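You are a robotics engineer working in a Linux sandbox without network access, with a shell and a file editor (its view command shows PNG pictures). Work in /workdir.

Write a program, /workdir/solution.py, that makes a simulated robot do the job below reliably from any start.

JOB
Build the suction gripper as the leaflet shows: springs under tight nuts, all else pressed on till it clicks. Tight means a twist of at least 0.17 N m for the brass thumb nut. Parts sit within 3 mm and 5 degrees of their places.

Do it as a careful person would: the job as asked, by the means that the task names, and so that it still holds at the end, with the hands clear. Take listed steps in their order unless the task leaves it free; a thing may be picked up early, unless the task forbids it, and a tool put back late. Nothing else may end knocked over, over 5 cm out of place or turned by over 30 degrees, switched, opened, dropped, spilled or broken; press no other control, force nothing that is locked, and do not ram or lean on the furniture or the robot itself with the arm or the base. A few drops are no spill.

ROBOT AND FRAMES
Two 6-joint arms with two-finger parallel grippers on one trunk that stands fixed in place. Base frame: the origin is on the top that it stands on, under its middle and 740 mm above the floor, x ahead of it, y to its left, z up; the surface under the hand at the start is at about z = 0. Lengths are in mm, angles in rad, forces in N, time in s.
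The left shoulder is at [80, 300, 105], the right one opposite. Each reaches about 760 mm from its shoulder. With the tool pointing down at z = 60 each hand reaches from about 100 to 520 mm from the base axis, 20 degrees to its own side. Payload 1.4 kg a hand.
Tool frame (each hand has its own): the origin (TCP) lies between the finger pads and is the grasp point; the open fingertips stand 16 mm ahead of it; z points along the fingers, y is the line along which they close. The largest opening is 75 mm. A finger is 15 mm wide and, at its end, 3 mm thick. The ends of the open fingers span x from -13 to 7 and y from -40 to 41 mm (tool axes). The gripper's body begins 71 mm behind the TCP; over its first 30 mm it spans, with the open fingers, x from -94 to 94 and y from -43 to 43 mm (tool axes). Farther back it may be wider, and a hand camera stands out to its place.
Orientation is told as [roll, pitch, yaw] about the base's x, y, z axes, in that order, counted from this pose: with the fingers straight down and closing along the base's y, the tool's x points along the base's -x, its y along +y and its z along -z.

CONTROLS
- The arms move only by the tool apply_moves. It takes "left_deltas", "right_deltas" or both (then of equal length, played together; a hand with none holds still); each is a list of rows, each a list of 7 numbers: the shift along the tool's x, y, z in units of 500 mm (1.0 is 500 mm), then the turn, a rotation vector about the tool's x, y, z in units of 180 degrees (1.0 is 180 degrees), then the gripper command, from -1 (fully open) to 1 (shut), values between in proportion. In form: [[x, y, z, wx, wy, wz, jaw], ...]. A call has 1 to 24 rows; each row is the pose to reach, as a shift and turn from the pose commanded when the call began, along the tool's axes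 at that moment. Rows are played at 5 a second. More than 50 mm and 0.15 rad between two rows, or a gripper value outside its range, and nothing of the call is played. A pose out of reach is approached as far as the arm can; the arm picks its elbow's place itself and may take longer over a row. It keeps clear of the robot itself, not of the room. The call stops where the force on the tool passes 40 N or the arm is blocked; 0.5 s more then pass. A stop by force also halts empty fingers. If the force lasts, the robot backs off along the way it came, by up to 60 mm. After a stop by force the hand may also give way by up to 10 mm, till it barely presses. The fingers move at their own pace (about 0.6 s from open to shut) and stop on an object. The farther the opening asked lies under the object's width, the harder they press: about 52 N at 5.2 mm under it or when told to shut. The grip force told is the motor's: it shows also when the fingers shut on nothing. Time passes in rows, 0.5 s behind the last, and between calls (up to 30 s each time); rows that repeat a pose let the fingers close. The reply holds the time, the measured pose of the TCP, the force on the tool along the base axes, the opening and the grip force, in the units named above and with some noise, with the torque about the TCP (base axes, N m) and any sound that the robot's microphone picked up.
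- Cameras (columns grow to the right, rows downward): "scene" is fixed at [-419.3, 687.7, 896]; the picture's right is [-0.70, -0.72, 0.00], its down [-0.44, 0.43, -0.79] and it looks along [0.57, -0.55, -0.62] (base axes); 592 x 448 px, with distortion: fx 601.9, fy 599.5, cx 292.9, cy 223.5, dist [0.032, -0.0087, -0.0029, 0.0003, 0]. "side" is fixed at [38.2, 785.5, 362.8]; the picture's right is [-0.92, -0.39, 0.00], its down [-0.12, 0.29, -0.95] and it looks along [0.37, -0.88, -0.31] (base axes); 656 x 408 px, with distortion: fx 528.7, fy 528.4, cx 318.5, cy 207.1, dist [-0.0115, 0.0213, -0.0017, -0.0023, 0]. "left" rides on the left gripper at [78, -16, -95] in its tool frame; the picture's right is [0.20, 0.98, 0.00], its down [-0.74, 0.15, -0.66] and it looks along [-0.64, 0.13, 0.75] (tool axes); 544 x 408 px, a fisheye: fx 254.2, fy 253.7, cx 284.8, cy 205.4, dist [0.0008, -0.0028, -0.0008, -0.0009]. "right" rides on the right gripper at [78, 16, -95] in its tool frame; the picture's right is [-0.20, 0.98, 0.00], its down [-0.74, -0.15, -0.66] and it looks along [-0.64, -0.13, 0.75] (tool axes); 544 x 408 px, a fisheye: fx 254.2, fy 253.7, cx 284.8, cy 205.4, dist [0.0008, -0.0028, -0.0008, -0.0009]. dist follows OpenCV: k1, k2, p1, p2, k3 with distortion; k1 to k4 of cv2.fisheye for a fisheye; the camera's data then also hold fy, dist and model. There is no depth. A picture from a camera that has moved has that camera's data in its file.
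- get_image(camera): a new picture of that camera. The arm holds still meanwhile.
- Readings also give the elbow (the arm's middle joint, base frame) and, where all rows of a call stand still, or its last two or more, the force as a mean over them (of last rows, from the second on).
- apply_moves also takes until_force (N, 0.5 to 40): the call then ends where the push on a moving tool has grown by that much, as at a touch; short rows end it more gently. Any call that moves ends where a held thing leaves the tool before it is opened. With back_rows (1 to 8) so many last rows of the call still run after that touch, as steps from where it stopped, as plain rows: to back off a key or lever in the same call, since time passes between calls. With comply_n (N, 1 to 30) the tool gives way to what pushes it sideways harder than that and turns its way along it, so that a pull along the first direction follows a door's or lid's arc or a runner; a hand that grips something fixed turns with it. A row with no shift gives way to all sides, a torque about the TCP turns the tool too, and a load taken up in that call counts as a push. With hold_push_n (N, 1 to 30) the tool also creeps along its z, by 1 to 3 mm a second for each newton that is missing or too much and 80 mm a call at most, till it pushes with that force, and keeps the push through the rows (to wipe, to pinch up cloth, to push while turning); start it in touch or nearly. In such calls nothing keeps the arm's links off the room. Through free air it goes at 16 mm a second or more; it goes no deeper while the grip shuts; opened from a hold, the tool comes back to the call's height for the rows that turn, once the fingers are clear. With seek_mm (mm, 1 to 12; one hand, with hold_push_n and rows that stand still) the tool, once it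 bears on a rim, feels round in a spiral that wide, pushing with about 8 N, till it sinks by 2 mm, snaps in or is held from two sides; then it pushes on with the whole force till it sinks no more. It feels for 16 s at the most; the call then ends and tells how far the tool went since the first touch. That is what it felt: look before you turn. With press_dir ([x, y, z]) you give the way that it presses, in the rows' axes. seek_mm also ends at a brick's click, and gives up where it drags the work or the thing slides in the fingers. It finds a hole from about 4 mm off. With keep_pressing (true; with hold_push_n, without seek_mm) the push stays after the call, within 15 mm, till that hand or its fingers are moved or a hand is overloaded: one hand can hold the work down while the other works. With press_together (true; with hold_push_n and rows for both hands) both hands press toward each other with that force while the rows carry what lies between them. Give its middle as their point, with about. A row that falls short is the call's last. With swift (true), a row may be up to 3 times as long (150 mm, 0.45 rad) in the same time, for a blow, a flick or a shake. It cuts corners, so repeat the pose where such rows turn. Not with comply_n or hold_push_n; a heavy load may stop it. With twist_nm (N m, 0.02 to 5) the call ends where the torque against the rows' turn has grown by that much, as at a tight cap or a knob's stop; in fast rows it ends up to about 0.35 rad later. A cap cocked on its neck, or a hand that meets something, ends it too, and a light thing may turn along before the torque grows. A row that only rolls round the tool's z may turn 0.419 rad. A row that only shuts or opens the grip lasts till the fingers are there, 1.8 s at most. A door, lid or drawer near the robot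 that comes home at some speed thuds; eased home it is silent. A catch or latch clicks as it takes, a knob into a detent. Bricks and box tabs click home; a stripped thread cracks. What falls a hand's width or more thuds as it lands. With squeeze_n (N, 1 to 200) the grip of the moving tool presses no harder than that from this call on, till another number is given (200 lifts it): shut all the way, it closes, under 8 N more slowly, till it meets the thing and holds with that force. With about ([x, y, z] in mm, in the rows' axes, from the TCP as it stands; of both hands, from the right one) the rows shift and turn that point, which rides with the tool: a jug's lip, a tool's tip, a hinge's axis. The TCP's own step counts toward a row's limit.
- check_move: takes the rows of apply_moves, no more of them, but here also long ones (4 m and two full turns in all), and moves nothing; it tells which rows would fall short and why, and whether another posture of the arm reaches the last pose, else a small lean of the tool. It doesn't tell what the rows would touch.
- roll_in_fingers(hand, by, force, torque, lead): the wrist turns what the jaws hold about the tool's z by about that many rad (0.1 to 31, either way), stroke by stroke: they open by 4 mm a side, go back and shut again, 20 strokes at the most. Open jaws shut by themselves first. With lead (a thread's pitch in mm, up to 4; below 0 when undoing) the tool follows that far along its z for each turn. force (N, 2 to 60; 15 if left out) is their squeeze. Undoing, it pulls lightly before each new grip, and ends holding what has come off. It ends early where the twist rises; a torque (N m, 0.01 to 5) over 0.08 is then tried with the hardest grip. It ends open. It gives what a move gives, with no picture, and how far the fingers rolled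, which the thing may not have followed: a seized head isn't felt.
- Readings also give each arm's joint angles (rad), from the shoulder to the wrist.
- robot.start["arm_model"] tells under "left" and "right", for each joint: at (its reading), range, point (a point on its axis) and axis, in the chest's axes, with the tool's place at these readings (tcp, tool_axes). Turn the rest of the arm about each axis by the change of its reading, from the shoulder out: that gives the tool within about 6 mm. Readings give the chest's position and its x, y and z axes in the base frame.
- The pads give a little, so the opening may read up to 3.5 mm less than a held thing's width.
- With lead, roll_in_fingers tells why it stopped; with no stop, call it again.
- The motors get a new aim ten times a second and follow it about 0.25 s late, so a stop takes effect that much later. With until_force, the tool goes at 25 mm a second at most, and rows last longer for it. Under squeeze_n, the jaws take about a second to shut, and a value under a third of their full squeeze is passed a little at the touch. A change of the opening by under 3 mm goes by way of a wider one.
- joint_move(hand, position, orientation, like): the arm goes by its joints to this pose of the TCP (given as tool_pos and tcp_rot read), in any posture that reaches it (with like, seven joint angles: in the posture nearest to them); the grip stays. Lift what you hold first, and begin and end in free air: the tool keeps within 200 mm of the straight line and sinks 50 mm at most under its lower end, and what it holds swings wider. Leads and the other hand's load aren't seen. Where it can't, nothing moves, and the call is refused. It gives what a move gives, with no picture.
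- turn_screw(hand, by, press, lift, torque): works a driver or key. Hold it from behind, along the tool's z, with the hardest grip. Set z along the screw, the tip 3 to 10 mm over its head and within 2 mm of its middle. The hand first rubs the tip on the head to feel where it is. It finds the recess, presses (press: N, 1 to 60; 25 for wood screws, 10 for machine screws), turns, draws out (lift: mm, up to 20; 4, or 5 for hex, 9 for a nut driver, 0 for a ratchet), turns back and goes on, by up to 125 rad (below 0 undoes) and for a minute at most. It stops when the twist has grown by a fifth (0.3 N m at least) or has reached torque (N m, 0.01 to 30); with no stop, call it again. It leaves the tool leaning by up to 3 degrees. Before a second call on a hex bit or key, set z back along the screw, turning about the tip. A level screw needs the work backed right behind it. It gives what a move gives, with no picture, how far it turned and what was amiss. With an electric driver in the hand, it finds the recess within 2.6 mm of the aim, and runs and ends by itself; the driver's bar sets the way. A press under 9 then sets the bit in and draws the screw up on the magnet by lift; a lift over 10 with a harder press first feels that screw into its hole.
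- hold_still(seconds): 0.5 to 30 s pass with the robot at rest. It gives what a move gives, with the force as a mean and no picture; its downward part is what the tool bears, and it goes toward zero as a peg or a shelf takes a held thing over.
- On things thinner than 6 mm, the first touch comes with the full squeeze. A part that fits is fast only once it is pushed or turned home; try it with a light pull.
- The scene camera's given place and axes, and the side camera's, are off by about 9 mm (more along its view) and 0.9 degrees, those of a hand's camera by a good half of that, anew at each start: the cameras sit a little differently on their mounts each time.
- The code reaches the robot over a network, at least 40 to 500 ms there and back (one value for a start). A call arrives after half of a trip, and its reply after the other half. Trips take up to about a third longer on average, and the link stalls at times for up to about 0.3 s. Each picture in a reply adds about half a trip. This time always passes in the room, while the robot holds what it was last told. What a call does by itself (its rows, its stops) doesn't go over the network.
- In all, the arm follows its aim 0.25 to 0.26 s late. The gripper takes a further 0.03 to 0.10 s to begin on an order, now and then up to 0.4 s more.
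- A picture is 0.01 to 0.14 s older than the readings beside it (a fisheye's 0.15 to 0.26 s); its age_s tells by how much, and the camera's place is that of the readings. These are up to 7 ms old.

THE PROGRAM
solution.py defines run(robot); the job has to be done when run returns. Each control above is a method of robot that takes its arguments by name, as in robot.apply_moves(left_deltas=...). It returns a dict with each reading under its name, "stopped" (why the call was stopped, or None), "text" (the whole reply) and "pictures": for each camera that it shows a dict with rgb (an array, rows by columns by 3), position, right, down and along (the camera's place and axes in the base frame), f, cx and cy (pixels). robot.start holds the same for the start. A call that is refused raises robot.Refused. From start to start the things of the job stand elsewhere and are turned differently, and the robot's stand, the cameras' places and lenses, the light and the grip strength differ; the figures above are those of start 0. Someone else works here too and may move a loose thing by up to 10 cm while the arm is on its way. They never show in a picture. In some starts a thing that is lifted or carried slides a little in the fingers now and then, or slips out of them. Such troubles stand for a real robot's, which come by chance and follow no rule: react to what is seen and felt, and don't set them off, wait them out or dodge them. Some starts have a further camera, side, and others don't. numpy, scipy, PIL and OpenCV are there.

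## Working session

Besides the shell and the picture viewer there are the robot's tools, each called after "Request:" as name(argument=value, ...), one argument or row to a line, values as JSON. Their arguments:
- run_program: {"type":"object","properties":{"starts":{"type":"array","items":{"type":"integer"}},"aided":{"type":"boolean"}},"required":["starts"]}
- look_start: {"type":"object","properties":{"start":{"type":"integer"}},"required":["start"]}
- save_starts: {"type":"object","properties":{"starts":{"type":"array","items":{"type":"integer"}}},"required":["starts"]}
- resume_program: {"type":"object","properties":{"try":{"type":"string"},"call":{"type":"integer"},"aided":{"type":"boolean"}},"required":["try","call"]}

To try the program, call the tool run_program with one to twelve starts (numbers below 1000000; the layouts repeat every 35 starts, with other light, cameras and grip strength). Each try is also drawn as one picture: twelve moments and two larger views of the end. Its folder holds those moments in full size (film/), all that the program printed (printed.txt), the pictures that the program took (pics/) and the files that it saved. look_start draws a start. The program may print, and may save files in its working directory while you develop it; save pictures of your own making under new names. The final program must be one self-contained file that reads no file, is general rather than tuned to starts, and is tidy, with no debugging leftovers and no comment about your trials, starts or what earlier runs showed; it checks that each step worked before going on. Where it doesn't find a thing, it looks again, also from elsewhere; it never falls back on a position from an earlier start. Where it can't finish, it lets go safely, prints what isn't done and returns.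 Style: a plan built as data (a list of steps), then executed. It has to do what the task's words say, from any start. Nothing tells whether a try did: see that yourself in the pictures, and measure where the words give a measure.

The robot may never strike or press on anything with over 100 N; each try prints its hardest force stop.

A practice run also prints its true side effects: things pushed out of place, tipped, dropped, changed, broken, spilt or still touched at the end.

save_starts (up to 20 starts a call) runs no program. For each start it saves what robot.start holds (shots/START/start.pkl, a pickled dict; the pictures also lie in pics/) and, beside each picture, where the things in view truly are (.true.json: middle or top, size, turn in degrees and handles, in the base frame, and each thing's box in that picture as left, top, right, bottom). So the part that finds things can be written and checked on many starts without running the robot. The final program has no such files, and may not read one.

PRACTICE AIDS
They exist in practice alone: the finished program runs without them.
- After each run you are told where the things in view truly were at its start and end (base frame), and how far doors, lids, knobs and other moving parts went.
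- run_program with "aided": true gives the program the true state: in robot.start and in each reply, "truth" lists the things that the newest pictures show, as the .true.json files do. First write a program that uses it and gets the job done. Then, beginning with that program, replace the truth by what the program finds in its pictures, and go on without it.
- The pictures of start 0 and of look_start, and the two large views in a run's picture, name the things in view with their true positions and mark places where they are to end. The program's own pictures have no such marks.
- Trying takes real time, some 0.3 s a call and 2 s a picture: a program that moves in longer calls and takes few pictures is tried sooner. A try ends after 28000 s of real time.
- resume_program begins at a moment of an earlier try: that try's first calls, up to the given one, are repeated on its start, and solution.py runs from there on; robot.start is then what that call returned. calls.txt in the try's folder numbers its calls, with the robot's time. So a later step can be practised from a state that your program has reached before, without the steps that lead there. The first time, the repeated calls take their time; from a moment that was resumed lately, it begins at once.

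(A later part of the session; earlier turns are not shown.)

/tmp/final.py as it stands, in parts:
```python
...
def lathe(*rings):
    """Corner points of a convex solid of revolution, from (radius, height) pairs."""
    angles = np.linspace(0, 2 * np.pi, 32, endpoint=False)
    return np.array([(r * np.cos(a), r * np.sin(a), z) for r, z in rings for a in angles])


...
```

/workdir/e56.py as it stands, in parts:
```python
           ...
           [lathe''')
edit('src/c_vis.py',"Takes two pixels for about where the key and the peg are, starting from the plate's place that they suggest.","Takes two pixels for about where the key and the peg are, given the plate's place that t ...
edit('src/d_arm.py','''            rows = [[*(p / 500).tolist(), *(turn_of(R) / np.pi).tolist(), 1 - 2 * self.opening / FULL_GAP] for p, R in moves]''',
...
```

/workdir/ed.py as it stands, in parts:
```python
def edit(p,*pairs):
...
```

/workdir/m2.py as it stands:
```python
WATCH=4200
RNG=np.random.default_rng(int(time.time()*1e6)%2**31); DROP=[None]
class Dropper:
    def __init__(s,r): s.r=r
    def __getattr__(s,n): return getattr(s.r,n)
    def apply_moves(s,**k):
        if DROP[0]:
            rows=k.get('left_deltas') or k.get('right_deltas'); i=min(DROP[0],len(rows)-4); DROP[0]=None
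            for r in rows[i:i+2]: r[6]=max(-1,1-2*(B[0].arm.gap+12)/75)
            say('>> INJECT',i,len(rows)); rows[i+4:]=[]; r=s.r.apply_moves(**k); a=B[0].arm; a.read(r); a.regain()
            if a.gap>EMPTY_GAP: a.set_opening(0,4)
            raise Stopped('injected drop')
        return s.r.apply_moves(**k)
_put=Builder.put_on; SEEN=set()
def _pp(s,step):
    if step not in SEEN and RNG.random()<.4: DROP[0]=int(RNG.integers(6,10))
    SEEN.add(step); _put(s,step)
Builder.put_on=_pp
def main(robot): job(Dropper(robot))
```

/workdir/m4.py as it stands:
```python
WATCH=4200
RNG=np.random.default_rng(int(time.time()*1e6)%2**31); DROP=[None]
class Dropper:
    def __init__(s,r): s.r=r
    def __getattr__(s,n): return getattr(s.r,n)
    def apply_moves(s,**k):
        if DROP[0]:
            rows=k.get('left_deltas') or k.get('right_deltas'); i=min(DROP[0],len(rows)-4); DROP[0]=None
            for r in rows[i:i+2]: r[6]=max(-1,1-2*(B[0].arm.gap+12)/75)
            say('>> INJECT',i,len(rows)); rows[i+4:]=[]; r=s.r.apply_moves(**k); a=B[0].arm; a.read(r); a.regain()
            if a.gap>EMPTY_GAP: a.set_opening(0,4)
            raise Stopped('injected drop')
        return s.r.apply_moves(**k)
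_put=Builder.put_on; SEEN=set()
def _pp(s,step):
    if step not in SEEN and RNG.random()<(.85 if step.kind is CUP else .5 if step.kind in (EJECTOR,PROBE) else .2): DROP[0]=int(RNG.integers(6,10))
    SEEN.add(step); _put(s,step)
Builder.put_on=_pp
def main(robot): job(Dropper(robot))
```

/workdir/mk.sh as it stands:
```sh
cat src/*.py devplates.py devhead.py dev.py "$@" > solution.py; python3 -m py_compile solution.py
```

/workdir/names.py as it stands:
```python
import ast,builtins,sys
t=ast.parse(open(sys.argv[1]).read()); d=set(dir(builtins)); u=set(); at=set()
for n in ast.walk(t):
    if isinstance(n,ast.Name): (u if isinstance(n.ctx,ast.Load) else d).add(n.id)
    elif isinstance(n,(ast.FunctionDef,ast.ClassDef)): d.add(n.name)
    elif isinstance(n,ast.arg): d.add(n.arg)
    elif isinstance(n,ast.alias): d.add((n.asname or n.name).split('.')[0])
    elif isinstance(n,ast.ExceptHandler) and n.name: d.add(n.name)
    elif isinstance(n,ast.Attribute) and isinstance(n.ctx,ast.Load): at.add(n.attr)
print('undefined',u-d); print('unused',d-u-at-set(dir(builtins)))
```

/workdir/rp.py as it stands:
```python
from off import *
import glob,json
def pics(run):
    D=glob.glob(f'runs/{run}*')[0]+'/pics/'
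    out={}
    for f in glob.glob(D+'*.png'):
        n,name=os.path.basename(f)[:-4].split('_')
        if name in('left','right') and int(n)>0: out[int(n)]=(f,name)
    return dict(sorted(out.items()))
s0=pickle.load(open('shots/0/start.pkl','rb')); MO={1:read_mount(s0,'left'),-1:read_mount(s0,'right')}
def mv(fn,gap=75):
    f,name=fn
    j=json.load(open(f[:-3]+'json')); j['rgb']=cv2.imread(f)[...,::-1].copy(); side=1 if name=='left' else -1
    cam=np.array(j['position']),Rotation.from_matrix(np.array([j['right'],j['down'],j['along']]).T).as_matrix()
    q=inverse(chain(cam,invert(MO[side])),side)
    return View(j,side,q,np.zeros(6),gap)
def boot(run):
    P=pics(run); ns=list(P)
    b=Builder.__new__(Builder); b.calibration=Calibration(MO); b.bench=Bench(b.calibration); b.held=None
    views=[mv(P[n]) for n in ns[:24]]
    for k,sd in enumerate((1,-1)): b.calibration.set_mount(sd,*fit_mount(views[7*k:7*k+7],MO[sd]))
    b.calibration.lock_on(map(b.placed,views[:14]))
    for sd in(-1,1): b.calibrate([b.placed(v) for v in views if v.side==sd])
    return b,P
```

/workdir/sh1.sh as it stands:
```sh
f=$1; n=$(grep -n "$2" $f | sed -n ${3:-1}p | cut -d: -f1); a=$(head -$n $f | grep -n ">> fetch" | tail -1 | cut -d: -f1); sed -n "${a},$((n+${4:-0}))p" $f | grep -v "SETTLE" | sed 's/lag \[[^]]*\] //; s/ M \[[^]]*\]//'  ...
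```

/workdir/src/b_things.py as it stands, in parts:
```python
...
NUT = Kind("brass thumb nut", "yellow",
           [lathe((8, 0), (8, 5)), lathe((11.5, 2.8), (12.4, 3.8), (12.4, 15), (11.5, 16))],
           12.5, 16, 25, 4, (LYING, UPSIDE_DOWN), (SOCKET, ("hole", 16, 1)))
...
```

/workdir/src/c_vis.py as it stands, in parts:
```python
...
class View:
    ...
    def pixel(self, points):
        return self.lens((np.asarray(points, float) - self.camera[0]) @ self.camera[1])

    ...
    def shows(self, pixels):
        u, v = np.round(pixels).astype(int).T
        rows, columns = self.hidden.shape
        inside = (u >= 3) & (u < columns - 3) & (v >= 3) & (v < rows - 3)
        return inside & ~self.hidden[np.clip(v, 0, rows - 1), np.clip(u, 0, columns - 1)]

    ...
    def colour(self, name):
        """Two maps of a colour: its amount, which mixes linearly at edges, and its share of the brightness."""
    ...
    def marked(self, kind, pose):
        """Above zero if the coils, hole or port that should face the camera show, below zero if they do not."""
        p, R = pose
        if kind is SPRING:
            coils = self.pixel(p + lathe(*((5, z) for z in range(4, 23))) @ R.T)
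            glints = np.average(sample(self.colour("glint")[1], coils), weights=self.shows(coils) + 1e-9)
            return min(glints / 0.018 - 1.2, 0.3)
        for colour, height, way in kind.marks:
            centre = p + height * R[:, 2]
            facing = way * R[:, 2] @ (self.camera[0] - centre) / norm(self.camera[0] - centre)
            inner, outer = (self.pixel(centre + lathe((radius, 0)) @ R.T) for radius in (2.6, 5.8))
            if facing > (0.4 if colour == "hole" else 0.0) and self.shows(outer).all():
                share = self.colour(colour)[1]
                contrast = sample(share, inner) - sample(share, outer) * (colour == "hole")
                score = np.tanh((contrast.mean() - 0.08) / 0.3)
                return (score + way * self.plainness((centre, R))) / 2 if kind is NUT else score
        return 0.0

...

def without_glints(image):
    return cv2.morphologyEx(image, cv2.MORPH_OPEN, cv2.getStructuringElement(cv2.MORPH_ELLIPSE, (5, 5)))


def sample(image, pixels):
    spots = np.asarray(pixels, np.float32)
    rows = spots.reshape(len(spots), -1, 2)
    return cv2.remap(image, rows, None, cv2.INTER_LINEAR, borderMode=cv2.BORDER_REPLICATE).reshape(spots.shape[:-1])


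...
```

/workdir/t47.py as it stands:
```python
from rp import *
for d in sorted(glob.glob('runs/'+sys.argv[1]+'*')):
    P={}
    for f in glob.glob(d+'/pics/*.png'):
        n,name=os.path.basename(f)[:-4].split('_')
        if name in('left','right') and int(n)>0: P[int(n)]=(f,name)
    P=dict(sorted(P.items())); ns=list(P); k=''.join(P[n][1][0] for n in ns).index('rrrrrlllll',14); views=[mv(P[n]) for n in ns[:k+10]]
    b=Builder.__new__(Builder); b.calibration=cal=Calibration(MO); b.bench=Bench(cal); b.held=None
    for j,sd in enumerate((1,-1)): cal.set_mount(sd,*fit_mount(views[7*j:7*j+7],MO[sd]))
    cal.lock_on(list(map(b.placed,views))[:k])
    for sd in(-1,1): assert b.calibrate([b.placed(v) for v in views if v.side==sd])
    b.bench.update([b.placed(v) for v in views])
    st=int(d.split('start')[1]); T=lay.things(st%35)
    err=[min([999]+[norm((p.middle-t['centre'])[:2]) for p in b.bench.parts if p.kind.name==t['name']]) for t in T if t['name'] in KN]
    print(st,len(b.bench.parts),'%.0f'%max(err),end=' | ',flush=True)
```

```bash
cd /workdir && pkill -f t47.py; python3 - <<'E'
from ed import edit
edit('src/c_vis.py',('                return (score + way * self.plainness','def without_glints'),'''                return (score + (way > 0) * self.plainness(centre, R)) / 2 if kind is NUT else score
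        return 0.0

    def plainness(self, centre, R):
        """1 if the end of a nut is even from its hole to its rim, like its top; -1 if it shows the collar's step."""
        rings = np.array([self.pixel(centre + lathe((radius, 0)) @ R.T) for radius in (6.5, 8, 9.5)])
        unevenness = sample(self.colour("hole")[1], rings).std(0).mean()
        return np.clip((0.034 - unevenness) / 0.015, -1, 1) * self.shows(rings[-1]).all()


''')
E
(timeout 570 python3 t47.py "03[13]" > o1.txt 2>&1 &) ; timeout 200 python3 t48.py; timeout 370 python3 t47.py "03[56]"; echo; cat o1.txt
```

```text
Counter({(0, 0, False): 44, (90, 90, False): 9, (180, 180, False): 6})
185 17 5 | 186 17 7 | 187 17 4 | 189 17 4 | 190 17 4 | 191 17 3 | 192 17 7 | 193 17 6 | 194 17 4 | 195 17 5 | 196 17 5 | 197 17 8 | 13 17 4 | 192 17 4 | 2 17 5 | 25 17 5 | 31 17 5 | 32 17 4 | 34 17 6 | 4 17 6 | 
105 17 6 | 106 17 5 | 107 17 4 | 108 17 5 | 109 17 7 | 110 17 3 | 111 17 4 | 112 17 7 | 113 17 5 | 114 17 7 | 118 17 4 | 136 17 6 | 158 17 6 | 161 17 6 | 162 17 3 | 163 17 5 | 164 17 5 | 165 17 4 | 166 17 7 | 167 17 4 | 168 17 5 | 169 17 4 | 
```

```bash
cd /workdir && pkill -f t47.py; for s in 4 5 31 32 13; do grep -n ">> INJECT\|>> put_on\|>> report" runs/036_start$s/out.txt | grep -B2 "come off\|not on its stud" | cut -c1-100; done; sh sh1.sh runs/036_start25/out.txt "out of reach" 1 3 | cut -c1-220 | tail -14; grep -h "bears_3" runs/036*/out.txt -A1 | grep -B1 "bears True" | grep -o "M \[.*\] gap" | awk -F'[],]' '{print $3}' | sort -n | awk '{a[NR]=$1} END{print NR,a[1],a[int(NR/2)],a[NR]}'
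```

```text
336:>> put_on silencer at (0, 24) on the plate 458s cpu 26
337:>> INJECT 9 19
367:>> report Trying again, as the silencer has come off.
--
1262:>> put_on brass thumb nut at (45, 85) on the plate 1712s cpu 75
1263:>> INJECT 9 18
1289:>> report Trying again, as the nut is not on its stud.
229:>> put_on box probe at (0, -38) on the plate 312s cpu 21
230:>> INJECT 7 17
250:>> report Trying again, as the box probe has come off.
94:>> put_on blanking cap at (50, 0) on the plate 122s cpu 20
95:>> INJECT 9 17
115:>> report Trying again, as the blanking cap has come off.
1123:>> put_on suction cup at (-45, 85) on the plate 1614s cpu 57
1124:>> INJECT 8 13
1144:>> report Trying again, as the suction cup has come off.
721:>> put_on brass thumb nut at (45, 85) on the plate 1160s cpu 45
814:>> put_on brass thumb nut at (-45, 85) on the plate 1303s cpu 46
833:>> report Trying again, as the nut is not on its stud.
>> fetch spring at (45, -85) on the plate 580s cpu 32
carry right spring [153.75 -90.88   8.2 ] cost 5.2 lean 0.55 34 [ 309.91 -379.34    2.74] False
>> pick 580s cpu 33
   follow22 r 553.0 p [ 147.2 -109.4   75.1] F [-0.3  0.3  1.3] gap 34.0 0.0  
look 86 approach 5 [-1.55 -0.54  0.04]
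   before regain r 554.3 p [ 145.2 -109.7   73.8] F [ 0.3 -0.3  1.1] gap 34.0 0.0  ["right hand out of reach, approached as far as the arm c
   regain r 555.1 p [ 145.2 -109.8   73.8] F [ 0.2 -1.  -0.5] gap 34.0 0.1  
>> report Trying again, as the right arm was stopped: a pose was out of reach.
>> recover 588s cpu 33
36 0.25 0.36 0.48
```

```bash
cd /workdir && sed -n 800,836p runs/036_start13/out.txt | sed -e 's/lag \[[^]]*\]//' -e 's/M \[[^]]*\]//' | cut -c1-175 | head -24; grep -h "bears_3" runs/036*/out.txt | sed -e 's/.*M \[//' -e 's/\].*//' | awk -F, '{print $3}' | sort -n | head -5 | tr '\n' ' '
```

```text
DONE brass thumb nut at (45, 85) on the plate {'snap': 5, 'thud': 1}
>> fetch brass thumb nut at (-45, 85) on the plate 1292s cpu 46
carry left brass thumb nut [312.14 316.42   0.  ] cost 0.0 lean 0.10 45 [243.53  35.94  76.  ] True
>> pick 1293s cpu 46
   follow16 l 1332.2 p [308.8 316.3  77.2]  F [ 0.8 -0.3  1.1]  gap 45.4 0.0  
look 125 approach 0 [-0.  0.  0.]
   follow4 l 1334.2 p [307.8 316.5  38.4]  F [-0.7 -0.1  0.1]  gap 45.4 0.1  
SETTLE 1.7 approach
look 126 approach 0 [-0.  0.  0.]
   follow5 l 1336.4 p [308.  316.6  21.7]  F [-0.5 -0.3  1.2]  gap 45.4 0.1  
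SETTLE 0.7 approach
   set_op5 l 1339.0 p [308.  316.7  20.9]  F [0.2 0.  4.8]  gap 23.7 31.2  
look 127 pick 0 [-0.  0.  0.]
   follow6 l 1341.4 p [307.2 315.6  49.7]  F [-0.1 -0.1 -0.3]  gap 23.7 31.2  
>> put_on brass thumb nut at (-45, 85) on the plate 1303s cpu 46
   before regain l 1346.5 p [240.2  38.3 140.1]  F [-0.9  0.6 -0.5]  gap 0.0 14.0 stopped in row 22 (left hand): the held thing left the tool; the commanded pose is now the me
   regain l 1347.5 p [240.2  38.3 140. ]  F [-0.2 -0.4 -0.6]  gap 0.0 13.3  
   releas1 l 1348.4 p [240.2  38.3 140.1]  F [ 0.2 -0.8 -0.6]  gap 0.0 13.1  
   set_op2 l 1349.8 p [240.2  38.3 140.1]  F [-0.4  0.2  0.1]  gap 15.5 0.0  
   follow3 l 1351.2 p [240.   38.4 144.5]  F [-0.4  1.7 -1.1]  gap 15.5 0.0  
>> screw 1310s cpu 47
   follow22 l 1356.4 p [240.6  33.7 125.7]  F [ 0.4 -1.8  0.6]  gap 45.0 0.0  
look 128 screw 4 [-0.55 -1.2   0.25]
   follow5 l 1358.8 p [240.3  32.9  96.5]  F [ 0.4 -1.6  1. ]  gap 45.0 0.1  
 0.01  0.02  0.02  0.02  0.02 
```

```bash
cd /workdir && sed -e 's/RNG.random()<.4:/RNG.random()<(.6 if step.kind is NUT else .5 if step.kind in (SILENCER,CAP) else .15):/' -e 's/WATCH=4200/WATCH=3600/' m2.py > m4.py && sh mk.sh m4.py && python3 names.py solution.py
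```

```text
undefined set()
unused {'__str__', '_', '__getattr__'}
```

Request:
run_program(
  starts=[4,7,27,167,113,10,14,20,23,29],
  aided=true,
)

```text
start 4: the program ran to its end; ended at 1170 s after 479 calls; force stops 0; side effects: none; picture: runs/037_start4/film.png
truly, at the start (base frame, mm): spring middle [252.0, 121.0, 13.0], turned 144.0 degrees; spring middle [413.0, 140.0, 13.0], turned 112.0 degrees; spring middle [185.0, 71.0, 13.0], turned -165.0 degrees; spring middle [478.0, -132.0, 13.0], turned -5.0 degrees; vacuum ejector middle [507.0, -246.0, 16.0], turned 55.0 degrees; silencer middle [446.0, -170.0, 13.0], turned -158.0 degrees; box probe middle [237.0, -648.0, 26.0], turned 161.0 degrees; blanking cap middle [401.0, -721.0, 9.0], turned -109.0 degrees; blanking cap middle [319.0, -594.0, 9.0], turned 81.0 degrees; brass thumb nut middle [248.0, -154.0, 8.0], turned 14.0 degrees; suction cup middle [480.0, -524.0, 19.0], turned -123.0 degrees; brass thumb nut middle [386.0, -115.0, 8.0], turned -38.0 degrees; suction cup middle [155.0, -521.0, 19.0], turned 85.0 degrees; brass thumb nut middle [416.0, -35.0, 8.0], turned -123.0 degrees; suction cup middle [407.0, -572.0, 19.0], turned 79.0 degrees; brass thumb nut middle [462.0, 35.0, 8.0], turned 19.0 degrees
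truly, at the end (base frame, mm): spring middle [252.0, 121.0, 13.0], turned 144.0 degrees; spring middle [413.0, 140.0, 13.0], turned 112.0 degrees; spring middle [185.0, 71.0, 13.0], turned -165.0 degrees; spring middle [478.0, -132.0, 13.0], turned -5.0 degrees; vacuum ejector middle [507.0, -246.0, 16.0], turned 55.0 degrees; silencer middle [446.0, -170.0, 13.0], turned -158.0 degrees; box probe middle [237.0, -648.0, 26.0], turned 161.0 degrees; blanking cap middle [462.0, -809.0, 9.0], turned -145.0 degrees; blanking cap middle [390.0, -250.0, 59.0], turned 71.0 degrees; brass thumb nut middle [248.0, -154.0, 8.0], turned 14.0 degrees; suction cup middle [480.0, -524.0, 19.0], turned -123.0 degrees; brass thumb nut middle [386.0, -115.0, 8.0], turned -38.0 degrees; suction cup middle [155.0, -521.0, 19.0], turned 85.0 degrees; brass thumb nut middle [416.0, -35.0, 8.0], turned -123.0 degrees; suction cup middle [407.0, -572.0, 19.0], turned 79.0 degrees; brass thumb nut middle [462.0, 35.0, 8.0], turned 19.0 degrees
Trying again, as injected drop.
Trying again, as injected drop.
Trying again, as no blanking cap within reach.
Trying again, as no blanking cap within reach.
Trying again, as no blanking cap within reach.
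Trying again, as no blanking cap within reach.
Trying again, as no blanking cap within reach.
Trying again, as no blanking cap within reach.
Trying again, as no blanking cap within reach.
Trying again, as no blanking cap within reach.
Trying again, as no blanking cap within reach.
Trying again, as no blanking cap within reach.
Trying again, as no blanking cap within reach.
Trying again, as no blanking cap within reach.
Trying again, as no blanking cap within reach.
Giving up, as the blanking cap at (-50, 0) on the plate would not go on.
Not done: the blanking cap at (-50, 0) on the plate.
Not done: the vacuum ejector at (0, 24) on the plate.
Not done: the silencer at (0, 24) on the plate.
Not done: the box probe at (0, -38) on the plate.
Not done: the spring at (-45, -85) on the plate.
Not done: the spring at (45, -85) on the plate.
Not done: the spring at (-45, 85) on the plate.
Not done: the spring at (45, 85) on the plate.
Not done: the brass thumb nut at (-45, -85) on the plate.
Not done: the brass thumb nut at (45, -85) on the plate.
Not done: the brass thumb nut at (-45, 85) on the plate.
Not done: the brass thumb nut at (45, 85) on the plate.
Not done: the suction cup at (45, 85) on the plate.
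Not done: the suction cup at (-45, 85) on the plate.
Not done: the suction cup at (45, -85) on the plate.
Not done: the suction cup at (-45, -85) on the plate.

start 7: the program ran to its end; ended at 3001 s after 1150 calls; force stops 0; side effects: none; picture: runs/037_start7/film.png
truly, at the start (base frame, mm): spring middle [106.0, -62.0, 13.0], turned -23.0 degrees; spring middle [491.0, 203.0, 13.0], turned -133.0 degrees; spring middle [298.0, 289.0, 13.0], turned 159.0 degrees; spring middle [513.0, 128.0, 13.0], turned -77.0 degrees; vacuum ejector middle [217.0, 140.0, 16.0], turned 2.0 degrees; silencer middle [344.0, 156.0, 13.0], turned 86.0 degrees; box probe middle [274.0, -279.0, 26.0], turned -116.0 degrees; blanking cap middle [393.0, -402.0, 9.0], turned 40.0 degrees; blanking cap middle [424.0, -340.0, 9.0], turned 93.0 degrees; brass thumb nut middle [425.0, -125.0, 8.0], turned 102.0 degrees; suction cup middle [92.0, -133.0, 19.0], turned 64.0 degrees; brass thumb nut middle [452.0, 61.0, 8.0], turned 28.0 degrees; suction cup middle [163.0, -61.0, 19.0], turned -65.0 degrees; brass thumb nut middle [271.0, 66.0, 8.0], turned 177.0 degrees; suction cup middle [140.0, -413.0, 19.0], turned 148.0 degrees; brass thumb nut middle [283.0, 355.0, 8.0], turned -64.0 degrees
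truly, at the end (base frame, mm): spring middle [245.0, -185.0, 63.0], turned -46.0 degrees; spring middle [245.0, -15.0, 63.0], turned 154.0 degrees; spring middle [336.0, -185.0, 63.0], turned 32.0 degrees; spring middle [335.0, -15.0, 63.0], turned -34.0 degrees; vacuum ejector middle [290.0, -76.0, 66.0], turned -90.0 degrees; silencer middle [290.0, -76.0, 87.0], turned 55.0 degrees; box probe middle [290.0, -138.0, 76.0], turned -86.0 degrees; blanking cap middle [340.0, -100.0, 59.0], turned 94.0 degrees; blanking cap middle [240.0, -100.0, 59.0], turned 109.0 degrees; brass thumb nut middle [335.0, -185.0, 84.0], turned -104.0 degrees; suction cup middle [92.0, -133.0, 19.0], turned 64.0 degrees; brass thumb nut middle [362.0, -37.0, 12.0], turned -26.0 degrees; suction cup middle [163.0, -61.0, 19.0], turned -65.0 degrees; brass thumb nut middle [245.0, -185.0, 84.0], turned 130.0 degrees; suction cup middle [140.0, -413.0, 19.0], turned 148.0 degrees; brass thumb nut middle [245.0, -15.0, 84.0], turned -153.0 degrees
Trying again, as injected drop.
Trying again, as injected drop.
Trying again, as the blanking cap is no longer where it was.
Trying again, as injected drop.
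Trying again, as the right arm was stopped: stopped in row 6 (right hand): the held thing left the tool; the commanded pose is now the measured one.
Trying again, as injected drop.
Trying again, as the right arm was stopped: stopped in row 10 (right hand): the held thing left the tool; the commanded pose is now the measured one.
Trying again, as the nut is not on its stud.
Trying again, as injected drop.
Trying again, as no brass thumb nut within reach.
Trying again, as no brass thumb nut within reach.
Trying again, as no brass thumb nut within reach.
Trying again, as no brass thumb nut within reach.
Trying again, as no brass thumb nut within reach.
Trying again, as no brass thumb nut within reach.
Trying again, as no brass thumb nut within reach.
Trying again, as no brass thumb nut within reach.
Trying again, as no brass thumb nut within reach.
Trying again, as no brass thumb nut within reach.
Trying again, as no brass thumb nut within reach.
Trying again, as no brass thumb nut within reach.
Trying again, as no brass thumb nut within reach.
Giving up, as the brass thumb nut at (45, 85) on the plate would not go on.
Not done: the brass thumb nut at (45, 85) on the plate.
Not done: the suction cup at (45, 85) on the plate.
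Not done: the suction cup at (-45, 85) on the plate.
Not done: the suction cup at (45, -85) on the plate.
Not done: the suction cup at (-45, -85) on the plate.

start 27: the program ran to its end; ended at 1704 s after 753 calls; force stops 0; side effects: none; picture: runs/037_start27/film.png
truly, at the start (base frame, mm): spring middle [569.0, -41.0, 13.0], turned 158.0 degrees; spring middle [461.0, -22.0, 13.0], turned -158.0 degrees; spring middle [539.0, -92.0, 13.0], turned -175.0 degrees; spring middle [142.0, -20.0, 13.0], turned 96.0 degrees; vacuum ejector middle [515.0, -28.0, 16.0], turned -19.0 degrees; silencer middle [450.0, -107.0, 13.0], turned -57.0 degrees; box probe middle [301.0, -382.0, 26.0], turned 108.0 degrees; blanking cap middle [503.0, -356.0, 9.0], turned -172.0 degrees; blanking cap middle [424.0, -579.0, 9.0], turned -30.0 degrees; brass thumb nut middle [193.0, -175.0, 8.0], turned -124.0 degrees; suction cup middle [449.0, -408.0, 19.0], turned -19.0 degrees; brass thumb nut middle [469.0, -264.0, 8.0], turned -4.0 degrees; suction cup middle [235.0, -435.0, 19.0], turned -11.0 degrees; brass thumb nut middle [221.0, -316.0, 8.0], turned 101.0 degrees; suction cup middle [513.0, -512.0, 19.0], turned -153.0 degrees; brass thumb nut middle [315.0, 0.0, 8.0], turned 120.0 degrees
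truly, at the end (base frame, mm): spring middle [295.0, -165.0, 63.0], turned 174.0 degrees; spring middle [296.0, -335.0, 63.0], turned 159.0 degrees; spring middle [384.0, -165.0, 63.0], turned -176.0 degrees; spring middle [384.0, -335.0, 63.0], turned 17.0 degrees; vacuum ejector middle [340.0, -226.0, 66.0], turned 90.0 degrees; silencer middle [340.0, -226.0, 87.0], turned -57.0 degrees; box probe middle [340.0, -288.0, 76.0], turned -173.0 degrees; blanking cap middle [390.0, -250.0, 59.0], turned 90.0 degrees; blanking cap middle [290.0, -250.0, 59.0], turned 19.0 degrees; brass thumb nut middle [295.0, -165.0, 84.0], turned -128.0 degrees; suction cup middle [385.0, -165.0, 113.0], turned 18.0 degrees; brass thumb nut middle [295.0, -335.0, 84.0], turned -39.0 degrees; suction cup middle [297.0, -164.0, 114.0], turned 57.0 degrees; brass thumb nut middle [385.0, -165.0, 84.0], turned 37.0 degrees; suction cup middle [386.0, -335.0, 113.0], turned -137.0 degrees; brass thumb nut middle [385.0, -335.0, 84.0], turned 44.0 degrees
Trying again, as injected drop.
Trying again, as injected drop.
Trying again, as the silencer is no longer where it was.
Trying again, as injected drop.
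Trying again, as injected drop.
Trying again, as the right arm was stopped: stopped in row 9 (right hand): the held thing left the tool; the commanded pose is now the measured one.
Trying again, as injected drop.
The gripper is built.

start 167: the program ran to its end; ended at 2127 s after 850 calls; force stops 0; side effects: none; picture: runs/037_start167/film.png
truly, at the start (base frame, mm): spring middle [569.0, -41.0, 13.0], turned 158.0 degrees; spring middle [461.0, -22.0, 13.0], turned -158.0 degrees; spring middle [539.0, -92.0, 13.0], turned -175.0 degrees; spring middle [142.0, -20.0, 13.0], turned 96.0 degrees; vacuum ejector middle [515.0, -28.0, 16.0], turned -19.0 degrees; silencer middle [450.0, -107.0, 13.0], turned -57.0 degrees; box probe middle [301.0, -382.0, 26.0], turned 108.0 degrees; blanking cap middle [503.0, -356.0, 9.0], turned -172.0 degrees; blanking cap middle [424.0, -579.0, 9.0], turned -30.0 degrees; brass thumb nut middle [193.0, -175.0, 8.0], turned -124.0 degrees; suction cup middle [449.0, -408.0, 19.0], turned -19.0 degrees; brass thumb nut middle [469.0, -264.0, 8.0], turned -4.0 degrees; suction cup middle [235.0, -435.0, 19.0], turned -11.0 degrees; brass thumb nut middle [221.0, -316.0, 8.0], turned 101.0 degrees; suction cup middle [513.0, -512.0, 19.0], turned -153.0 degrees; brass thumb nut middle [315.0, 0.0, 8.0], turned 120.0 degrees
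truly, at the end (base frame, mm): spring middle [758.0, 85.0, 8.0], turned 125.0 degrees; spring middle [295.0, -335.0, 63.0], turned 175.0 degrees; spring middle [385.0, -165.0, 63.0], turned -170.0 degrees; spring middle [385.0, -335.0, 63.0], turned 17.0 degrees; vacuum ejector middle [340.0, -226.0, 66.0], turned 90.0 degrees; silencer middle [340.0, -226.0, 87.0], turned -80.0 degrees; box probe middle [340.0, -288.0, 76.0], turned -173.0 degrees; blanking cap middle [290.0, -250.0, 59.0], turned -150.0 degrees; blanking cap middle [390.0, -250.0, 59.0], turned -37.0 degrees; brass thumb nut middle [193.0, -175.0, 8.0], turned -124.0 degrees; suction cup middle [449.0, -408.0, 19.0], turned -19.0 degrees; brass thumb nut middle [469.0, -264.0, 8.0], turned -4.0 degrees; suction cup middle [235.0, -435.0, 19.0], turned -11.0 degrees; brass thumb nut middle [221.0, -316.0, 8.0], turned 101.0 degrees; suction cup middle [513.0, -512.0, 19.0], turned -153.0 degrees; brass thumb nut middle [315.0, 0.0, 8.0], turned 120.0 degrees
Trying again, as injected drop.
Trying again, as the right arm was stopped: a pose was out of reach.
Trying again, as injected drop.
Trying again, as the right arm was stopped: a pose was out of reach.
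Trying again, as injected drop.
Trying again, as injected drop.
Trying again, as injected drop.
Trying again, as no spring within reach.
Trying again, as no spring within reach.
Trying again, as no spring within reach.
Trying again, as no spring within reach.
Trying again, as no spring within reach.
Trying again, as no spring within reach.
Trying again, as no spring within reach.
Trying again, as no spring within reach.
Trying again, as no spring within reach.
Trying again, as no spring within reach.
Trying again, as no spring within reach.
Trying again, as no spring within reach.
Trying again, as no spring within reach.
Giving up, as the spring at (-45, 85) on the plate would not go on.
Not done: the spring at (-45, 85) on the plate.
Not done: the brass thumb nut at (45, -85) on the plate.
Not done: the brass thumb nut at (-45, -85) on the plate.
Not done: the brass thumb nut at (-45, 85) on the plate.
Not done: the brass thumb nut at (45, 85) on the plate.
Not done: the suction cup at (-45, 85) on the plate.
Not done: the suction cup at (45, 85) on the plate.
Not done: the suction cup at (-45, -85) on the plate.
Not done: the suction cup at (45, -85) on the plate.

start 113: the program ran to its end; ended at 1389 s after 512 calls; force stops 0; side effects: none; picture: runs/037_start113/film.png
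truly, at the start (base frame, mm): spring middle [523.0, 68.0, 13.0], turned -116.0 degrees; spring middle [242.0, -239.0, 13.0], turned 28.0 degrees; spring middle [489.0, -75.0, 13.0], turned -83.0 degrees; spring middle [291.0, 36.0, 13.0], turned 172.0 degrees; vacuum ejector middle [451.0, -221.0, 16.0], turned -172.0 degrees; silencer middle [561.0, -20.0, 13.0], turned -12.0 degrees; box probe middle [457.0, -697.0, 26.0], turned -163.0 degrees; blanking cap middle [514.0, -117.0, 9.0], turned 175.0 degrees; blanking cap middle [415.0, -615.0, 9.0], turned -89.0 degrees; brass thumb nut middle [345.0, -114.0, 8.0], turned -48.0 degrees; suction cup middle [313.0, -410.0, 19.0], turned 155.0 degrees; brass thumb nut middle [420.0, -400.0, 8.0], turned 22.0 degrees; suction cup middle [272.0, -104.0, 19.0], turned 80.0 degrees; brass thumb nut middle [436.0, -104.0, 8.0], turned 133.0 degrees; suction cup middle [160.0, -439.0, 19.0], turned 139.0 degrees; brass thumb nut middle [434.0, 163.0, 8.0], turned 73.0 degrees
truly, at the end (base frame, mm): spring middle [523.0, 68.0, 13.0], turned -116.0 degrees; spring middle [242.0, -239.0, 13.0], turned 28.0 degrees; spring middle [489.0, -75.0, 13.0], turned -83.0 degrees; spring middle [291.0, 36.0, 13.0], turned 172.0 degrees; vacuum ejector middle [451.0, -221.0, 16.0], turned -172.0 degrees; silencer middle [561.0, -20.0, 13.0], turned -12.0 degrees; box probe middle [457.0, -697.0, 26.0], turned -163.0 degrees; blanking cap middle [290.0, -250.0, 59.0], turned 165.0 degrees; blanking cap middle [572.0, -724.0, 9.0], turned -155.0 degrees; brass thumb nut middle [345.0, -114.0, 8.0], turned -48.0 degrees; suction cup middle [313.0, -410.0, 19.0], turned 155.0 degrees; brass thumb nut middle [420.0, -400.0,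 8.0], turned 22.0 degrees; suction cup middle [272.0, -104.0, 19.0], turned 80.0 degrees; brass thumb nut middle [436.0, -104.0, 8.0], turned 133.0 degrees; suction cup middle [160.0, -439.0, 19.0], turned 139.0 degrees; brass thumb nut middle [434.0, 163.0, 8.0], turned 73.0 degrees
Trying again, as injected drop.
Trying again, as no blanking cap within reach.
Trying again, as no blanking cap within reach.
Trying again, as no blanking cap within reach.
Trying again, as no blanking cap within reach.
Trying again, as no blanking cap within reach.
Trying again, as no blanking cap within reach.
Trying again, as no blanking cap within reach.
Trying again, as no blanking cap within reach.
Trying again, as no blanking cap within reach.
Trying again, as no blanking cap within reach.
Trying again, as no blanking cap within reach.
Trying again, as no blanking cap within reach.
Trying again, as no blanking cap within reach.
Trying again, as no blanking cap within reach.
Giving up, as the blanking cap at (50, 0) on the plate would not go on.
Not done: the blanking cap at (50, 0) on the plate.
Not done: the vacuum ejector at (0, 24) on the plate.
Not done: the silencer at (0, 24) on the plate.
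Not done: the box probe at (0, -38) on the plate.
Not done: the spring at (45, -85) on the plate.
Not done: the spring at (-45, -85) on the plate.
Not done: the spring at (45, 85) on the plate.
Not done: the spring at (-45, 85) on the plate.
Not done: the brass thumb nut at (45, -85) on the plate.
Not done: the brass thumb nut at (-45, -85) on the plate.
Not done: the brass thumb nut at (45, 85) on the plate.
Not done: the brass thumb nut at (-45, 85) on the plate.
Not done: the suction cup at (-45, 85) on the plate.
Not done: the suction cup at (45, 85) on the plate.
Not done: the suction cup at (-45, -85) on the plate.
Not done: the suction cup at (45, -85) on the plate.

start 10: the program ran to its end; ended at 2483 s after 1183 calls; force stops 0; side effects: sg nut0 on the floor; picture: runs/037_start10/film.png
truly, at the start (base frame, mm): spring middle [284.0, 8.0, 13.0], turned 50.0 degrees; spring middle [503.0, -79.0, 13.0], turned 4.0 degrees; spring middle [406.0, -22.0, 13.0], turned -99.0 degrees; spring middle [499.0, 0.0, 13.0], turned 0.0 degrees; vacuum ejector middle [384.0, 25.0, 16.0], turned -26.0 degrees; silencer middle [445.0, -207.0, 13.0], turned 137.0 degrees; box probe middle [234.0, -202.0, 26.0], turned 36.0 degrees; blanking cap middle [348.0, -382.0, 9.0], turned 167.0 degrees; blanking cap middle [459.0, -265.0, 9.0], turned -164.0 degrees; brass thumb nut middle [273.0, 152.0, 8.0], turned -152.0 degrees; suction cup middle [405.0, -583.0, 19.0], turned 74.0 degrees; brass thumb nut middle [326.0, 271.0, 8.0], turned -98.0 degrees; suction cup middle [210.0, -547.0, 19.0], turned 84.0 degrees; brass thumb nut middle [508.0, 77.0, 8.0], turned 150.0 degrees; suction cup middle [244.0, -406.0, 19.0], turned 126.0 degrees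; brass thumb nut middle [153.0, -98.0, 8.0], turned -33.0 degrees
truly, at the end (base frame, mm): spring middle [384.0, -235.0, 63.0], turned 8.0 degrees; spring middle [295.0, -65.0, 63.0], turned 32.0 degrees; spring middle [385.0, -64.0, 63.0], turned -38.0 degrees; spring middle [294.0, -235.0, 63.0], turned -8.0 degrees; vacuum ejector middle [340.0, -126.0, 66.0], turned 90.0 degrees; silencer middle [340.0, -126.0, 87.0], turned 155.0 degrees; box probe middle [340.0, -188.0, 76.0], turned -29.0 degrees; blanking cap middle [290.0, -150.0, 59.0], turned -144.0 degrees; blanking cap middle [390.0, -150.0, 59.0], turned -156.0 degrees; brass thumb nut middle [813.0, -632.0, -727.0], turned 88.0 degrees; suction cup middle [405.0, -583.0, 19.0], turned 74.0 degrees; brass thumb nut middle [295.0, -235.0, 84.0], turned 140.0 degrees; suction cup middle [210.0, -547.0, 19.0], turned 84.0 degrees; brass thumb nut middle [385.0, -65.0, 84.0], turned 113.0 degrees; suction cup middle [244.0, -406.0, 19.0], turned 126.0 degrees; brass thumb nut middle [385.0, -235.0, 84.0], turned -102.0 degrees
Trying again, as injected drop.
Trying again, as the spring is no longer where it was.
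Trying again, as injected drop.
Giving up, as no brass thumb nut was found.
Not done: the brass thumb nut at (-45, 85) on the plate.
Not done: the suction cup at (-45, 85) on the plate.
Not done: the suction cup at (45, 85) on the plate.
Not done: the suction cup at (-45, -85) on the plate.
Not done: the suction cup at (45, -85) on the plate.

start 14: the program ran to its end; ended at 2120 s after 890 calls; force stops 0; side effects: none; picture: runs/037_start14/film.png
truly, at the start (base frame, mm): spring middle [360.0, 153.0, 13.0], turned -136.0 degrees; spring middle [416.0, 248.0, 13.0], turned 131.0 degrees; spring middle [395.0, 458.0, 13.0], turned 32.0 degrees; spring middle [265.0, 163.0, 13.0], turned 114.0 degrees; vacuum ejector middle [212.0, 128.0, 16.0], turned -144.0 degrees; silencer middle [434.0, 128.0, 13.0], turned -115.0 degrees; box probe middle [308.0, -479.0, 26.0], turned -34.0 degrees; blanking cap middle [504.0, -400.0, 9.0], turned 138.0 degrees; blanking cap middle [495.0, -239.0, 9.0], turned -150.0 degrees; brass thumb nut middle [179.0, -126.0, 8.0], turned 50.0 degrees; suction cup middle [479.0, -101.0, 19.0], turned -37.0 degrees; brass thumb nut middle [188.0, 222.0, 8.0], turned 112.0 degrees; suction cup middle [310.0, -171.0, 19.0], turned 117.0 degrees; brass thumb nut middle [201.0, 286.0, 8.0], turned -147.0 degrees; suction cup middle [257.0, -313.0, 19.0], turned -8.0 degrees; brass thumb nut middle [464.0, 320.0, 8.0], turned -140.0 degrees
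truly, at the end (base frame, mm): spring middle [335.0, 85.0, 63.0], turned -61.0 degrees; spring middle [245.0, 84.0, 63.0], turned 88.0 degrees; spring middle [335.0, -85.0, 63.0], turned -51.0 degrees; spring middle [245.0, -85.0, 63.0], turned 82.0 degrees; vacuum ejector middle [290.0, 24.0, 66.0], turned 90.0 degrees; silencer middle [290.0, 24.0, 87.0], turned -143.0 degrees; box probe middle [290.0, -38.0, 76.0], turned 52.0 degrees; blanking cap middle [240.0, 0.0, 59.0], turned -152.0 degrees; blanking cap middle [340.0, 0.0, 59.0], turned -29.0 degrees; brass thumb nut middle [335.0, -85.0, 84.0], turned -21.0 degrees; suction cup middle [335.0, -85.0, 113.0], turned -24.0 degrees; brass thumb nut middle [335.0, 85.0, 84.0], turned 61.0 degrees; suction cup middle [335.0, 85.0, 113.0], turned 144.0 degrees; brass thumb nut middle [245.0, 85.0, 84.0], turned 120.0 degrees; suction cup middle [246.0, -84.0, 113.0], turned 44.0 degrees; brass thumb nut middle [245.0, -85.0, 84.0], turned 138.0 degrees
Trying again, as the blanking cap is no longer where it was.
Trying again, as injected drop.
Trying again, as injected drop.
Trying again, as injected drop.
Trying again, as injected drop.
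Trying again, as injected drop.
Trying again, as injected drop.
Trying again, as injected drop.
Trying again, as injected drop.
The gripper is built.

start 20: the program ran to its end; ended at 2069 s after 837 calls; force stops 0; side effects: none; picture: runs/037_start20/film.png
truly, at the start (base frame, mm): spring middle [537.0, 406.0, 13.0], turned -32.0 degrees; spring middle [423.0, 396.0, 13.0], turned 128.0 degrees; spring middle [454.0, 82.0, 13.0], turned -117.0 degrees; spring middle [500.0, 26.0, 13.0], turned -45.0 degrees; vacuum ejector middle [299.0, 386.0, 16.0], turned -108.0 degrees; silencer middle [349.0, 334.0, 13.0], turned 57.0 degrees; box probe middle [357.0, -274.0, 26.0], turned 136.0 degrees; blanking cap middle [432.0, -233.0, 9.0], turned -160.0 degrees; blanking cap middle [492.0, -165.0, 9.0], turned 129.0 degrees; brass thumb nut middle [516.0, 150.0, 8.0], turned 127.0 degrees; suction cup middle [354.0, -85.0, 19.0], turned -45.0 degrees; brass thumb nut middle [422.0, 248.0, 8.0], turned 2.0 degrees; suction cup middle [481.0, -307.0, 19.0], turned -92.0 degrees; brass thumb nut middle [487.0, 226.0, 8.0], turned 110.0 degrees; suction cup middle [265.0, -77.0, 19.0], turned 43.0 degrees; brass thumb nut middle [386.0, 189.0, 8.0], turned -112.0 degrees
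truly, at the end (base frame, mm): spring middle [385.0, 135.0, 63.0], turned -63.0 degrees; spring middle [385.0, -35.0, 63.0], turned 63.0 degrees; spring middle [295.0, -34.0, 63.0], turned -96.0 degrees; spring middle [295.0, 135.0, 63.0], turned -36.0 degrees; vacuum ejector middle [340.0, 74.0, 66.0], turned 90.0 degrees; silencer middle [340.0, 74.0, 87.0], turned 8.0 degrees; box probe middle [340.0, 12.0, 76.0], turned 179.0 degrees; blanking cap middle [290.0, 50.0, 59.0], turned -117.0 degrees; blanking cap middle [390.0, 50.0, 59.0], turned 160.0 degrees; brass thumb nut middle [385.0, 135.0, 84.0], turned 101.0 degrees; suction cup middle [385.0, -35.0, 113.0], turned -173.0 degrees; brass thumb nut middle [385.0, -35.0, 84.0], turned -65.0 degrees; suction cup middle [295.0, -35.0, 113.0], turned -42.0 degrees; brass thumb nut middle [295.0, -35.0, 84.0], turned 49.0 degrees; suction cup middle [296.0, 135.0, 113.0], turned 103.0 degrees; brass thumb nut middle [295.0, 135.0, 84.0], turned -76.0 degrees
Trying again, as injected drop.
Trying again, as injected drop.
Trying again, as injected drop.
Trying again, as injected drop.
Trying again, as the right arm was stopped: stopped in row 9 (right hand): the held thing left the tool; the commanded pose is now the measured one.
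The gripper is built.

start 23: the program ran to its end; ended at 1733 s after 807 calls; force stops 1, the hardest at 40 N; side effects: none; picture: runs/037_start23/film.png
truly, at the start (base frame, mm): spring middle [151.0, -81.0, 13.0], turned -137.0 degrees; spring middle [384.0, 91.0, 13.0], turned 41.0 degrees; spring middle [479.0, -129.0, 13.0], turned 89.0 degrees; spring middle [555.0, 111.0, 13.0], turned 20.0 degrees; vacuum ejector middle [461.0, -252.0, 16.0], turned 90.0 degrees; silencer middle [456.0, -28.0, 13.0], turned 106.0 degrees; box probe middle [476.0, -609.0, 26.0], turned 102.0 degrees; blanking cap middle [419.0, -380.0, 9.0], turned 78.0 degrees; blanking cap middle [398.0, -314.0, 9.0], turned -83.0 degrees; brass thumb nut middle [463.0, 71.0, 8.0], turned 25.0 degrees; suction cup middle [478.0, -543.0, 19.0], turned -40.0 degrees; brass thumb nut middle [517.0, 23.0, 8.0], turned 9.0 degrees; suction cup middle [145.0, -488.0, 19.0], turned -8.0 degrees; brass thumb nut middle [413.0, -23.0, 8.0], turned 74.0 degrees; suction cup middle [290.0, -362.0, 19.0], turned -114.0 degrees; brass thumb nut middle [348.0, 209.0, 8.0], turned -157.0 degrees
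truly, at the end (base frame, mm): spring middle [385.0, -235.0, 63.0], turned 166.0 degrees; spring middle [295.0, -235.0, 63.0], turned 7.0 degrees; spring middle [384.0, -65.0, 63.0], turned 36.0 degrees; spring middle [295.0, -65.0, 63.0], turned -19.0 degrees; vacuum ejector middle [340.0, -126.0, 66.0], turned 90.0 degrees; silencer middle [340.0, -126.0, 87.0], turned 111.0 degrees; box probe middle [340.0, -188.0, 76.0], turned 161.0 degrees; blanking cap middle [390.0, -150.0, 59.0], turned 115.0 degrees; blanking cap middle [290.0, -150.0, 59.0], turned -47.0 degrees; brass thumb nut middle [295.0, -235.0, 84.0], turned -15.0 degrees; suction cup middle [295.0, -235.0, 113.0], turned 5.0 degrees; brass thumb nut middle [295.0, -65.0, 84.0], turned 27.0 degrees; suction cup middle [385.0, -65.0, 113.0], turned 93.0 degrees; brass thumb nut middle [385.0, -235.0, 84.0], turned 31.0 degrees; suction cup middle [295.0, -65.0, 113.0], turned -58.0 degrees; brass thumb nut middle [385.0, -65.0, 84.0], turned 121.0 degrees
Trying again, as injected drop.
Trying again, as injected drop.
Trying again, as the spring is no longer where it was.
Trying again, as injected drop.
Trying again, as injected drop.
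Trying again, as the right arm was stopped: stopped in row 4 (right hand): the force on the tool passed its limit at 40 N (the readings are from after the stop); the commanded pose is now the measured one.
Trying again, as the brass thumb nut has shifted in the fingers.
The gripper is built.

start 29: the program ran to its end; ended at 1843 s after 796 calls; force stops 0; side effects: none; picture: runs/037_start29/film.png
truly, at the start (base frame, mm): spring middle [290.0, 173.0, 13.0], turned 53.0 degrees; spring middle [351.0, 42.0, 13.0], turned -104.0 degrees; spring middle [130.0, -53.0, 13.0], turned -177.0 degrees; spring middle [462.0, 190.0, 13.0], turned -24.0 degrees; vacuum ejector middle [457.0, -114.0, 16.0], turned 84.0 degrees; silencer middle [221.0, -166.0, 13.0], turned 173.0 degrees; box probe middle [358.0, -14.0, 26.0], turned 131.0 degrees; blanking cap middle [392.0, -402.0, 9.0], turned 119.0 degrees; blanking cap middle [248.0, -497.0, 9.0], turned -56.0 degrees; brass thumb nut middle [460.0, -29.0, 8.0], turned -101.0 degrees; suction cup middle [504.0, -187.0, 19.0], turned -83.0 degrees; brass thumb nut middle [244.0, 21.0, 8.0], turned 40.0 degrees; suction cup middle [278.0, -292.0, 19.0], turned 171.0 degrees; brass thumb nut middle [456.0, 91.0, 8.0], turned -86.0 degrees; suction cup middle [435.0, -319.0, 19.0], turned 76.0 degrees; brass thumb nut middle [221.0, 100.0, 8.0], turned 112.0 degrees
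truly, at the end (base frame, mm): spring middle [385.0, -65.0, 63.0], turned 25.0 degrees; spring middle [384.0, -235.0, 63.0], turned -146.0 degrees; spring middle [294.0, -235.0, 63.0], turned 110.0 degrees; spring middle [295.0, -64.0, 63.0], turned -66.0 degrees; vacuum ejector middle [340.0, -126.0, 66.0], turned 90.0 degrees; silencer middle [340.0, -126.0, 87.0], turned 143.0 degrees; box probe middle [340.0, -188.0, 76.0], turned -85.0 degrees; blanking cap middle [390.0, -150.0, 59.0], turned 161.0 degrees; blanking cap middle [290.0, -150.0, 59.0], turned 1.0 degrees; brass thumb nut middle [295.0, -65.0, 84.0], turned -91.0 degrees; suction cup middle [385.0, -235.0, 113.0], turned -87.0 degrees; brass thumb nut middle [295.0, -235.0, 84.0], turned -19.0 degrees; suction cup middle [296.0, -235.0, 113.0], turned 104.0 degrees; brass thumb nut middle [385.0, -65.0, 84.0], turned -124.0 degrees; suction cup middle [295.0, -65.0, 113.0], turned 123.0 degrees; brass thumb nut middle [385.0, -235.0, 84.0], turned 41.0 degrees
Trying again, as the blanking cap is no longer where it was.
Trying again, as injected drop.
Trying again, as injected drop.
Trying again, as the right arm was stopped: stopped in row 6 (right hand): the held thing left the tool; the commanded pose is now the measured one.
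The gripper is built.
```

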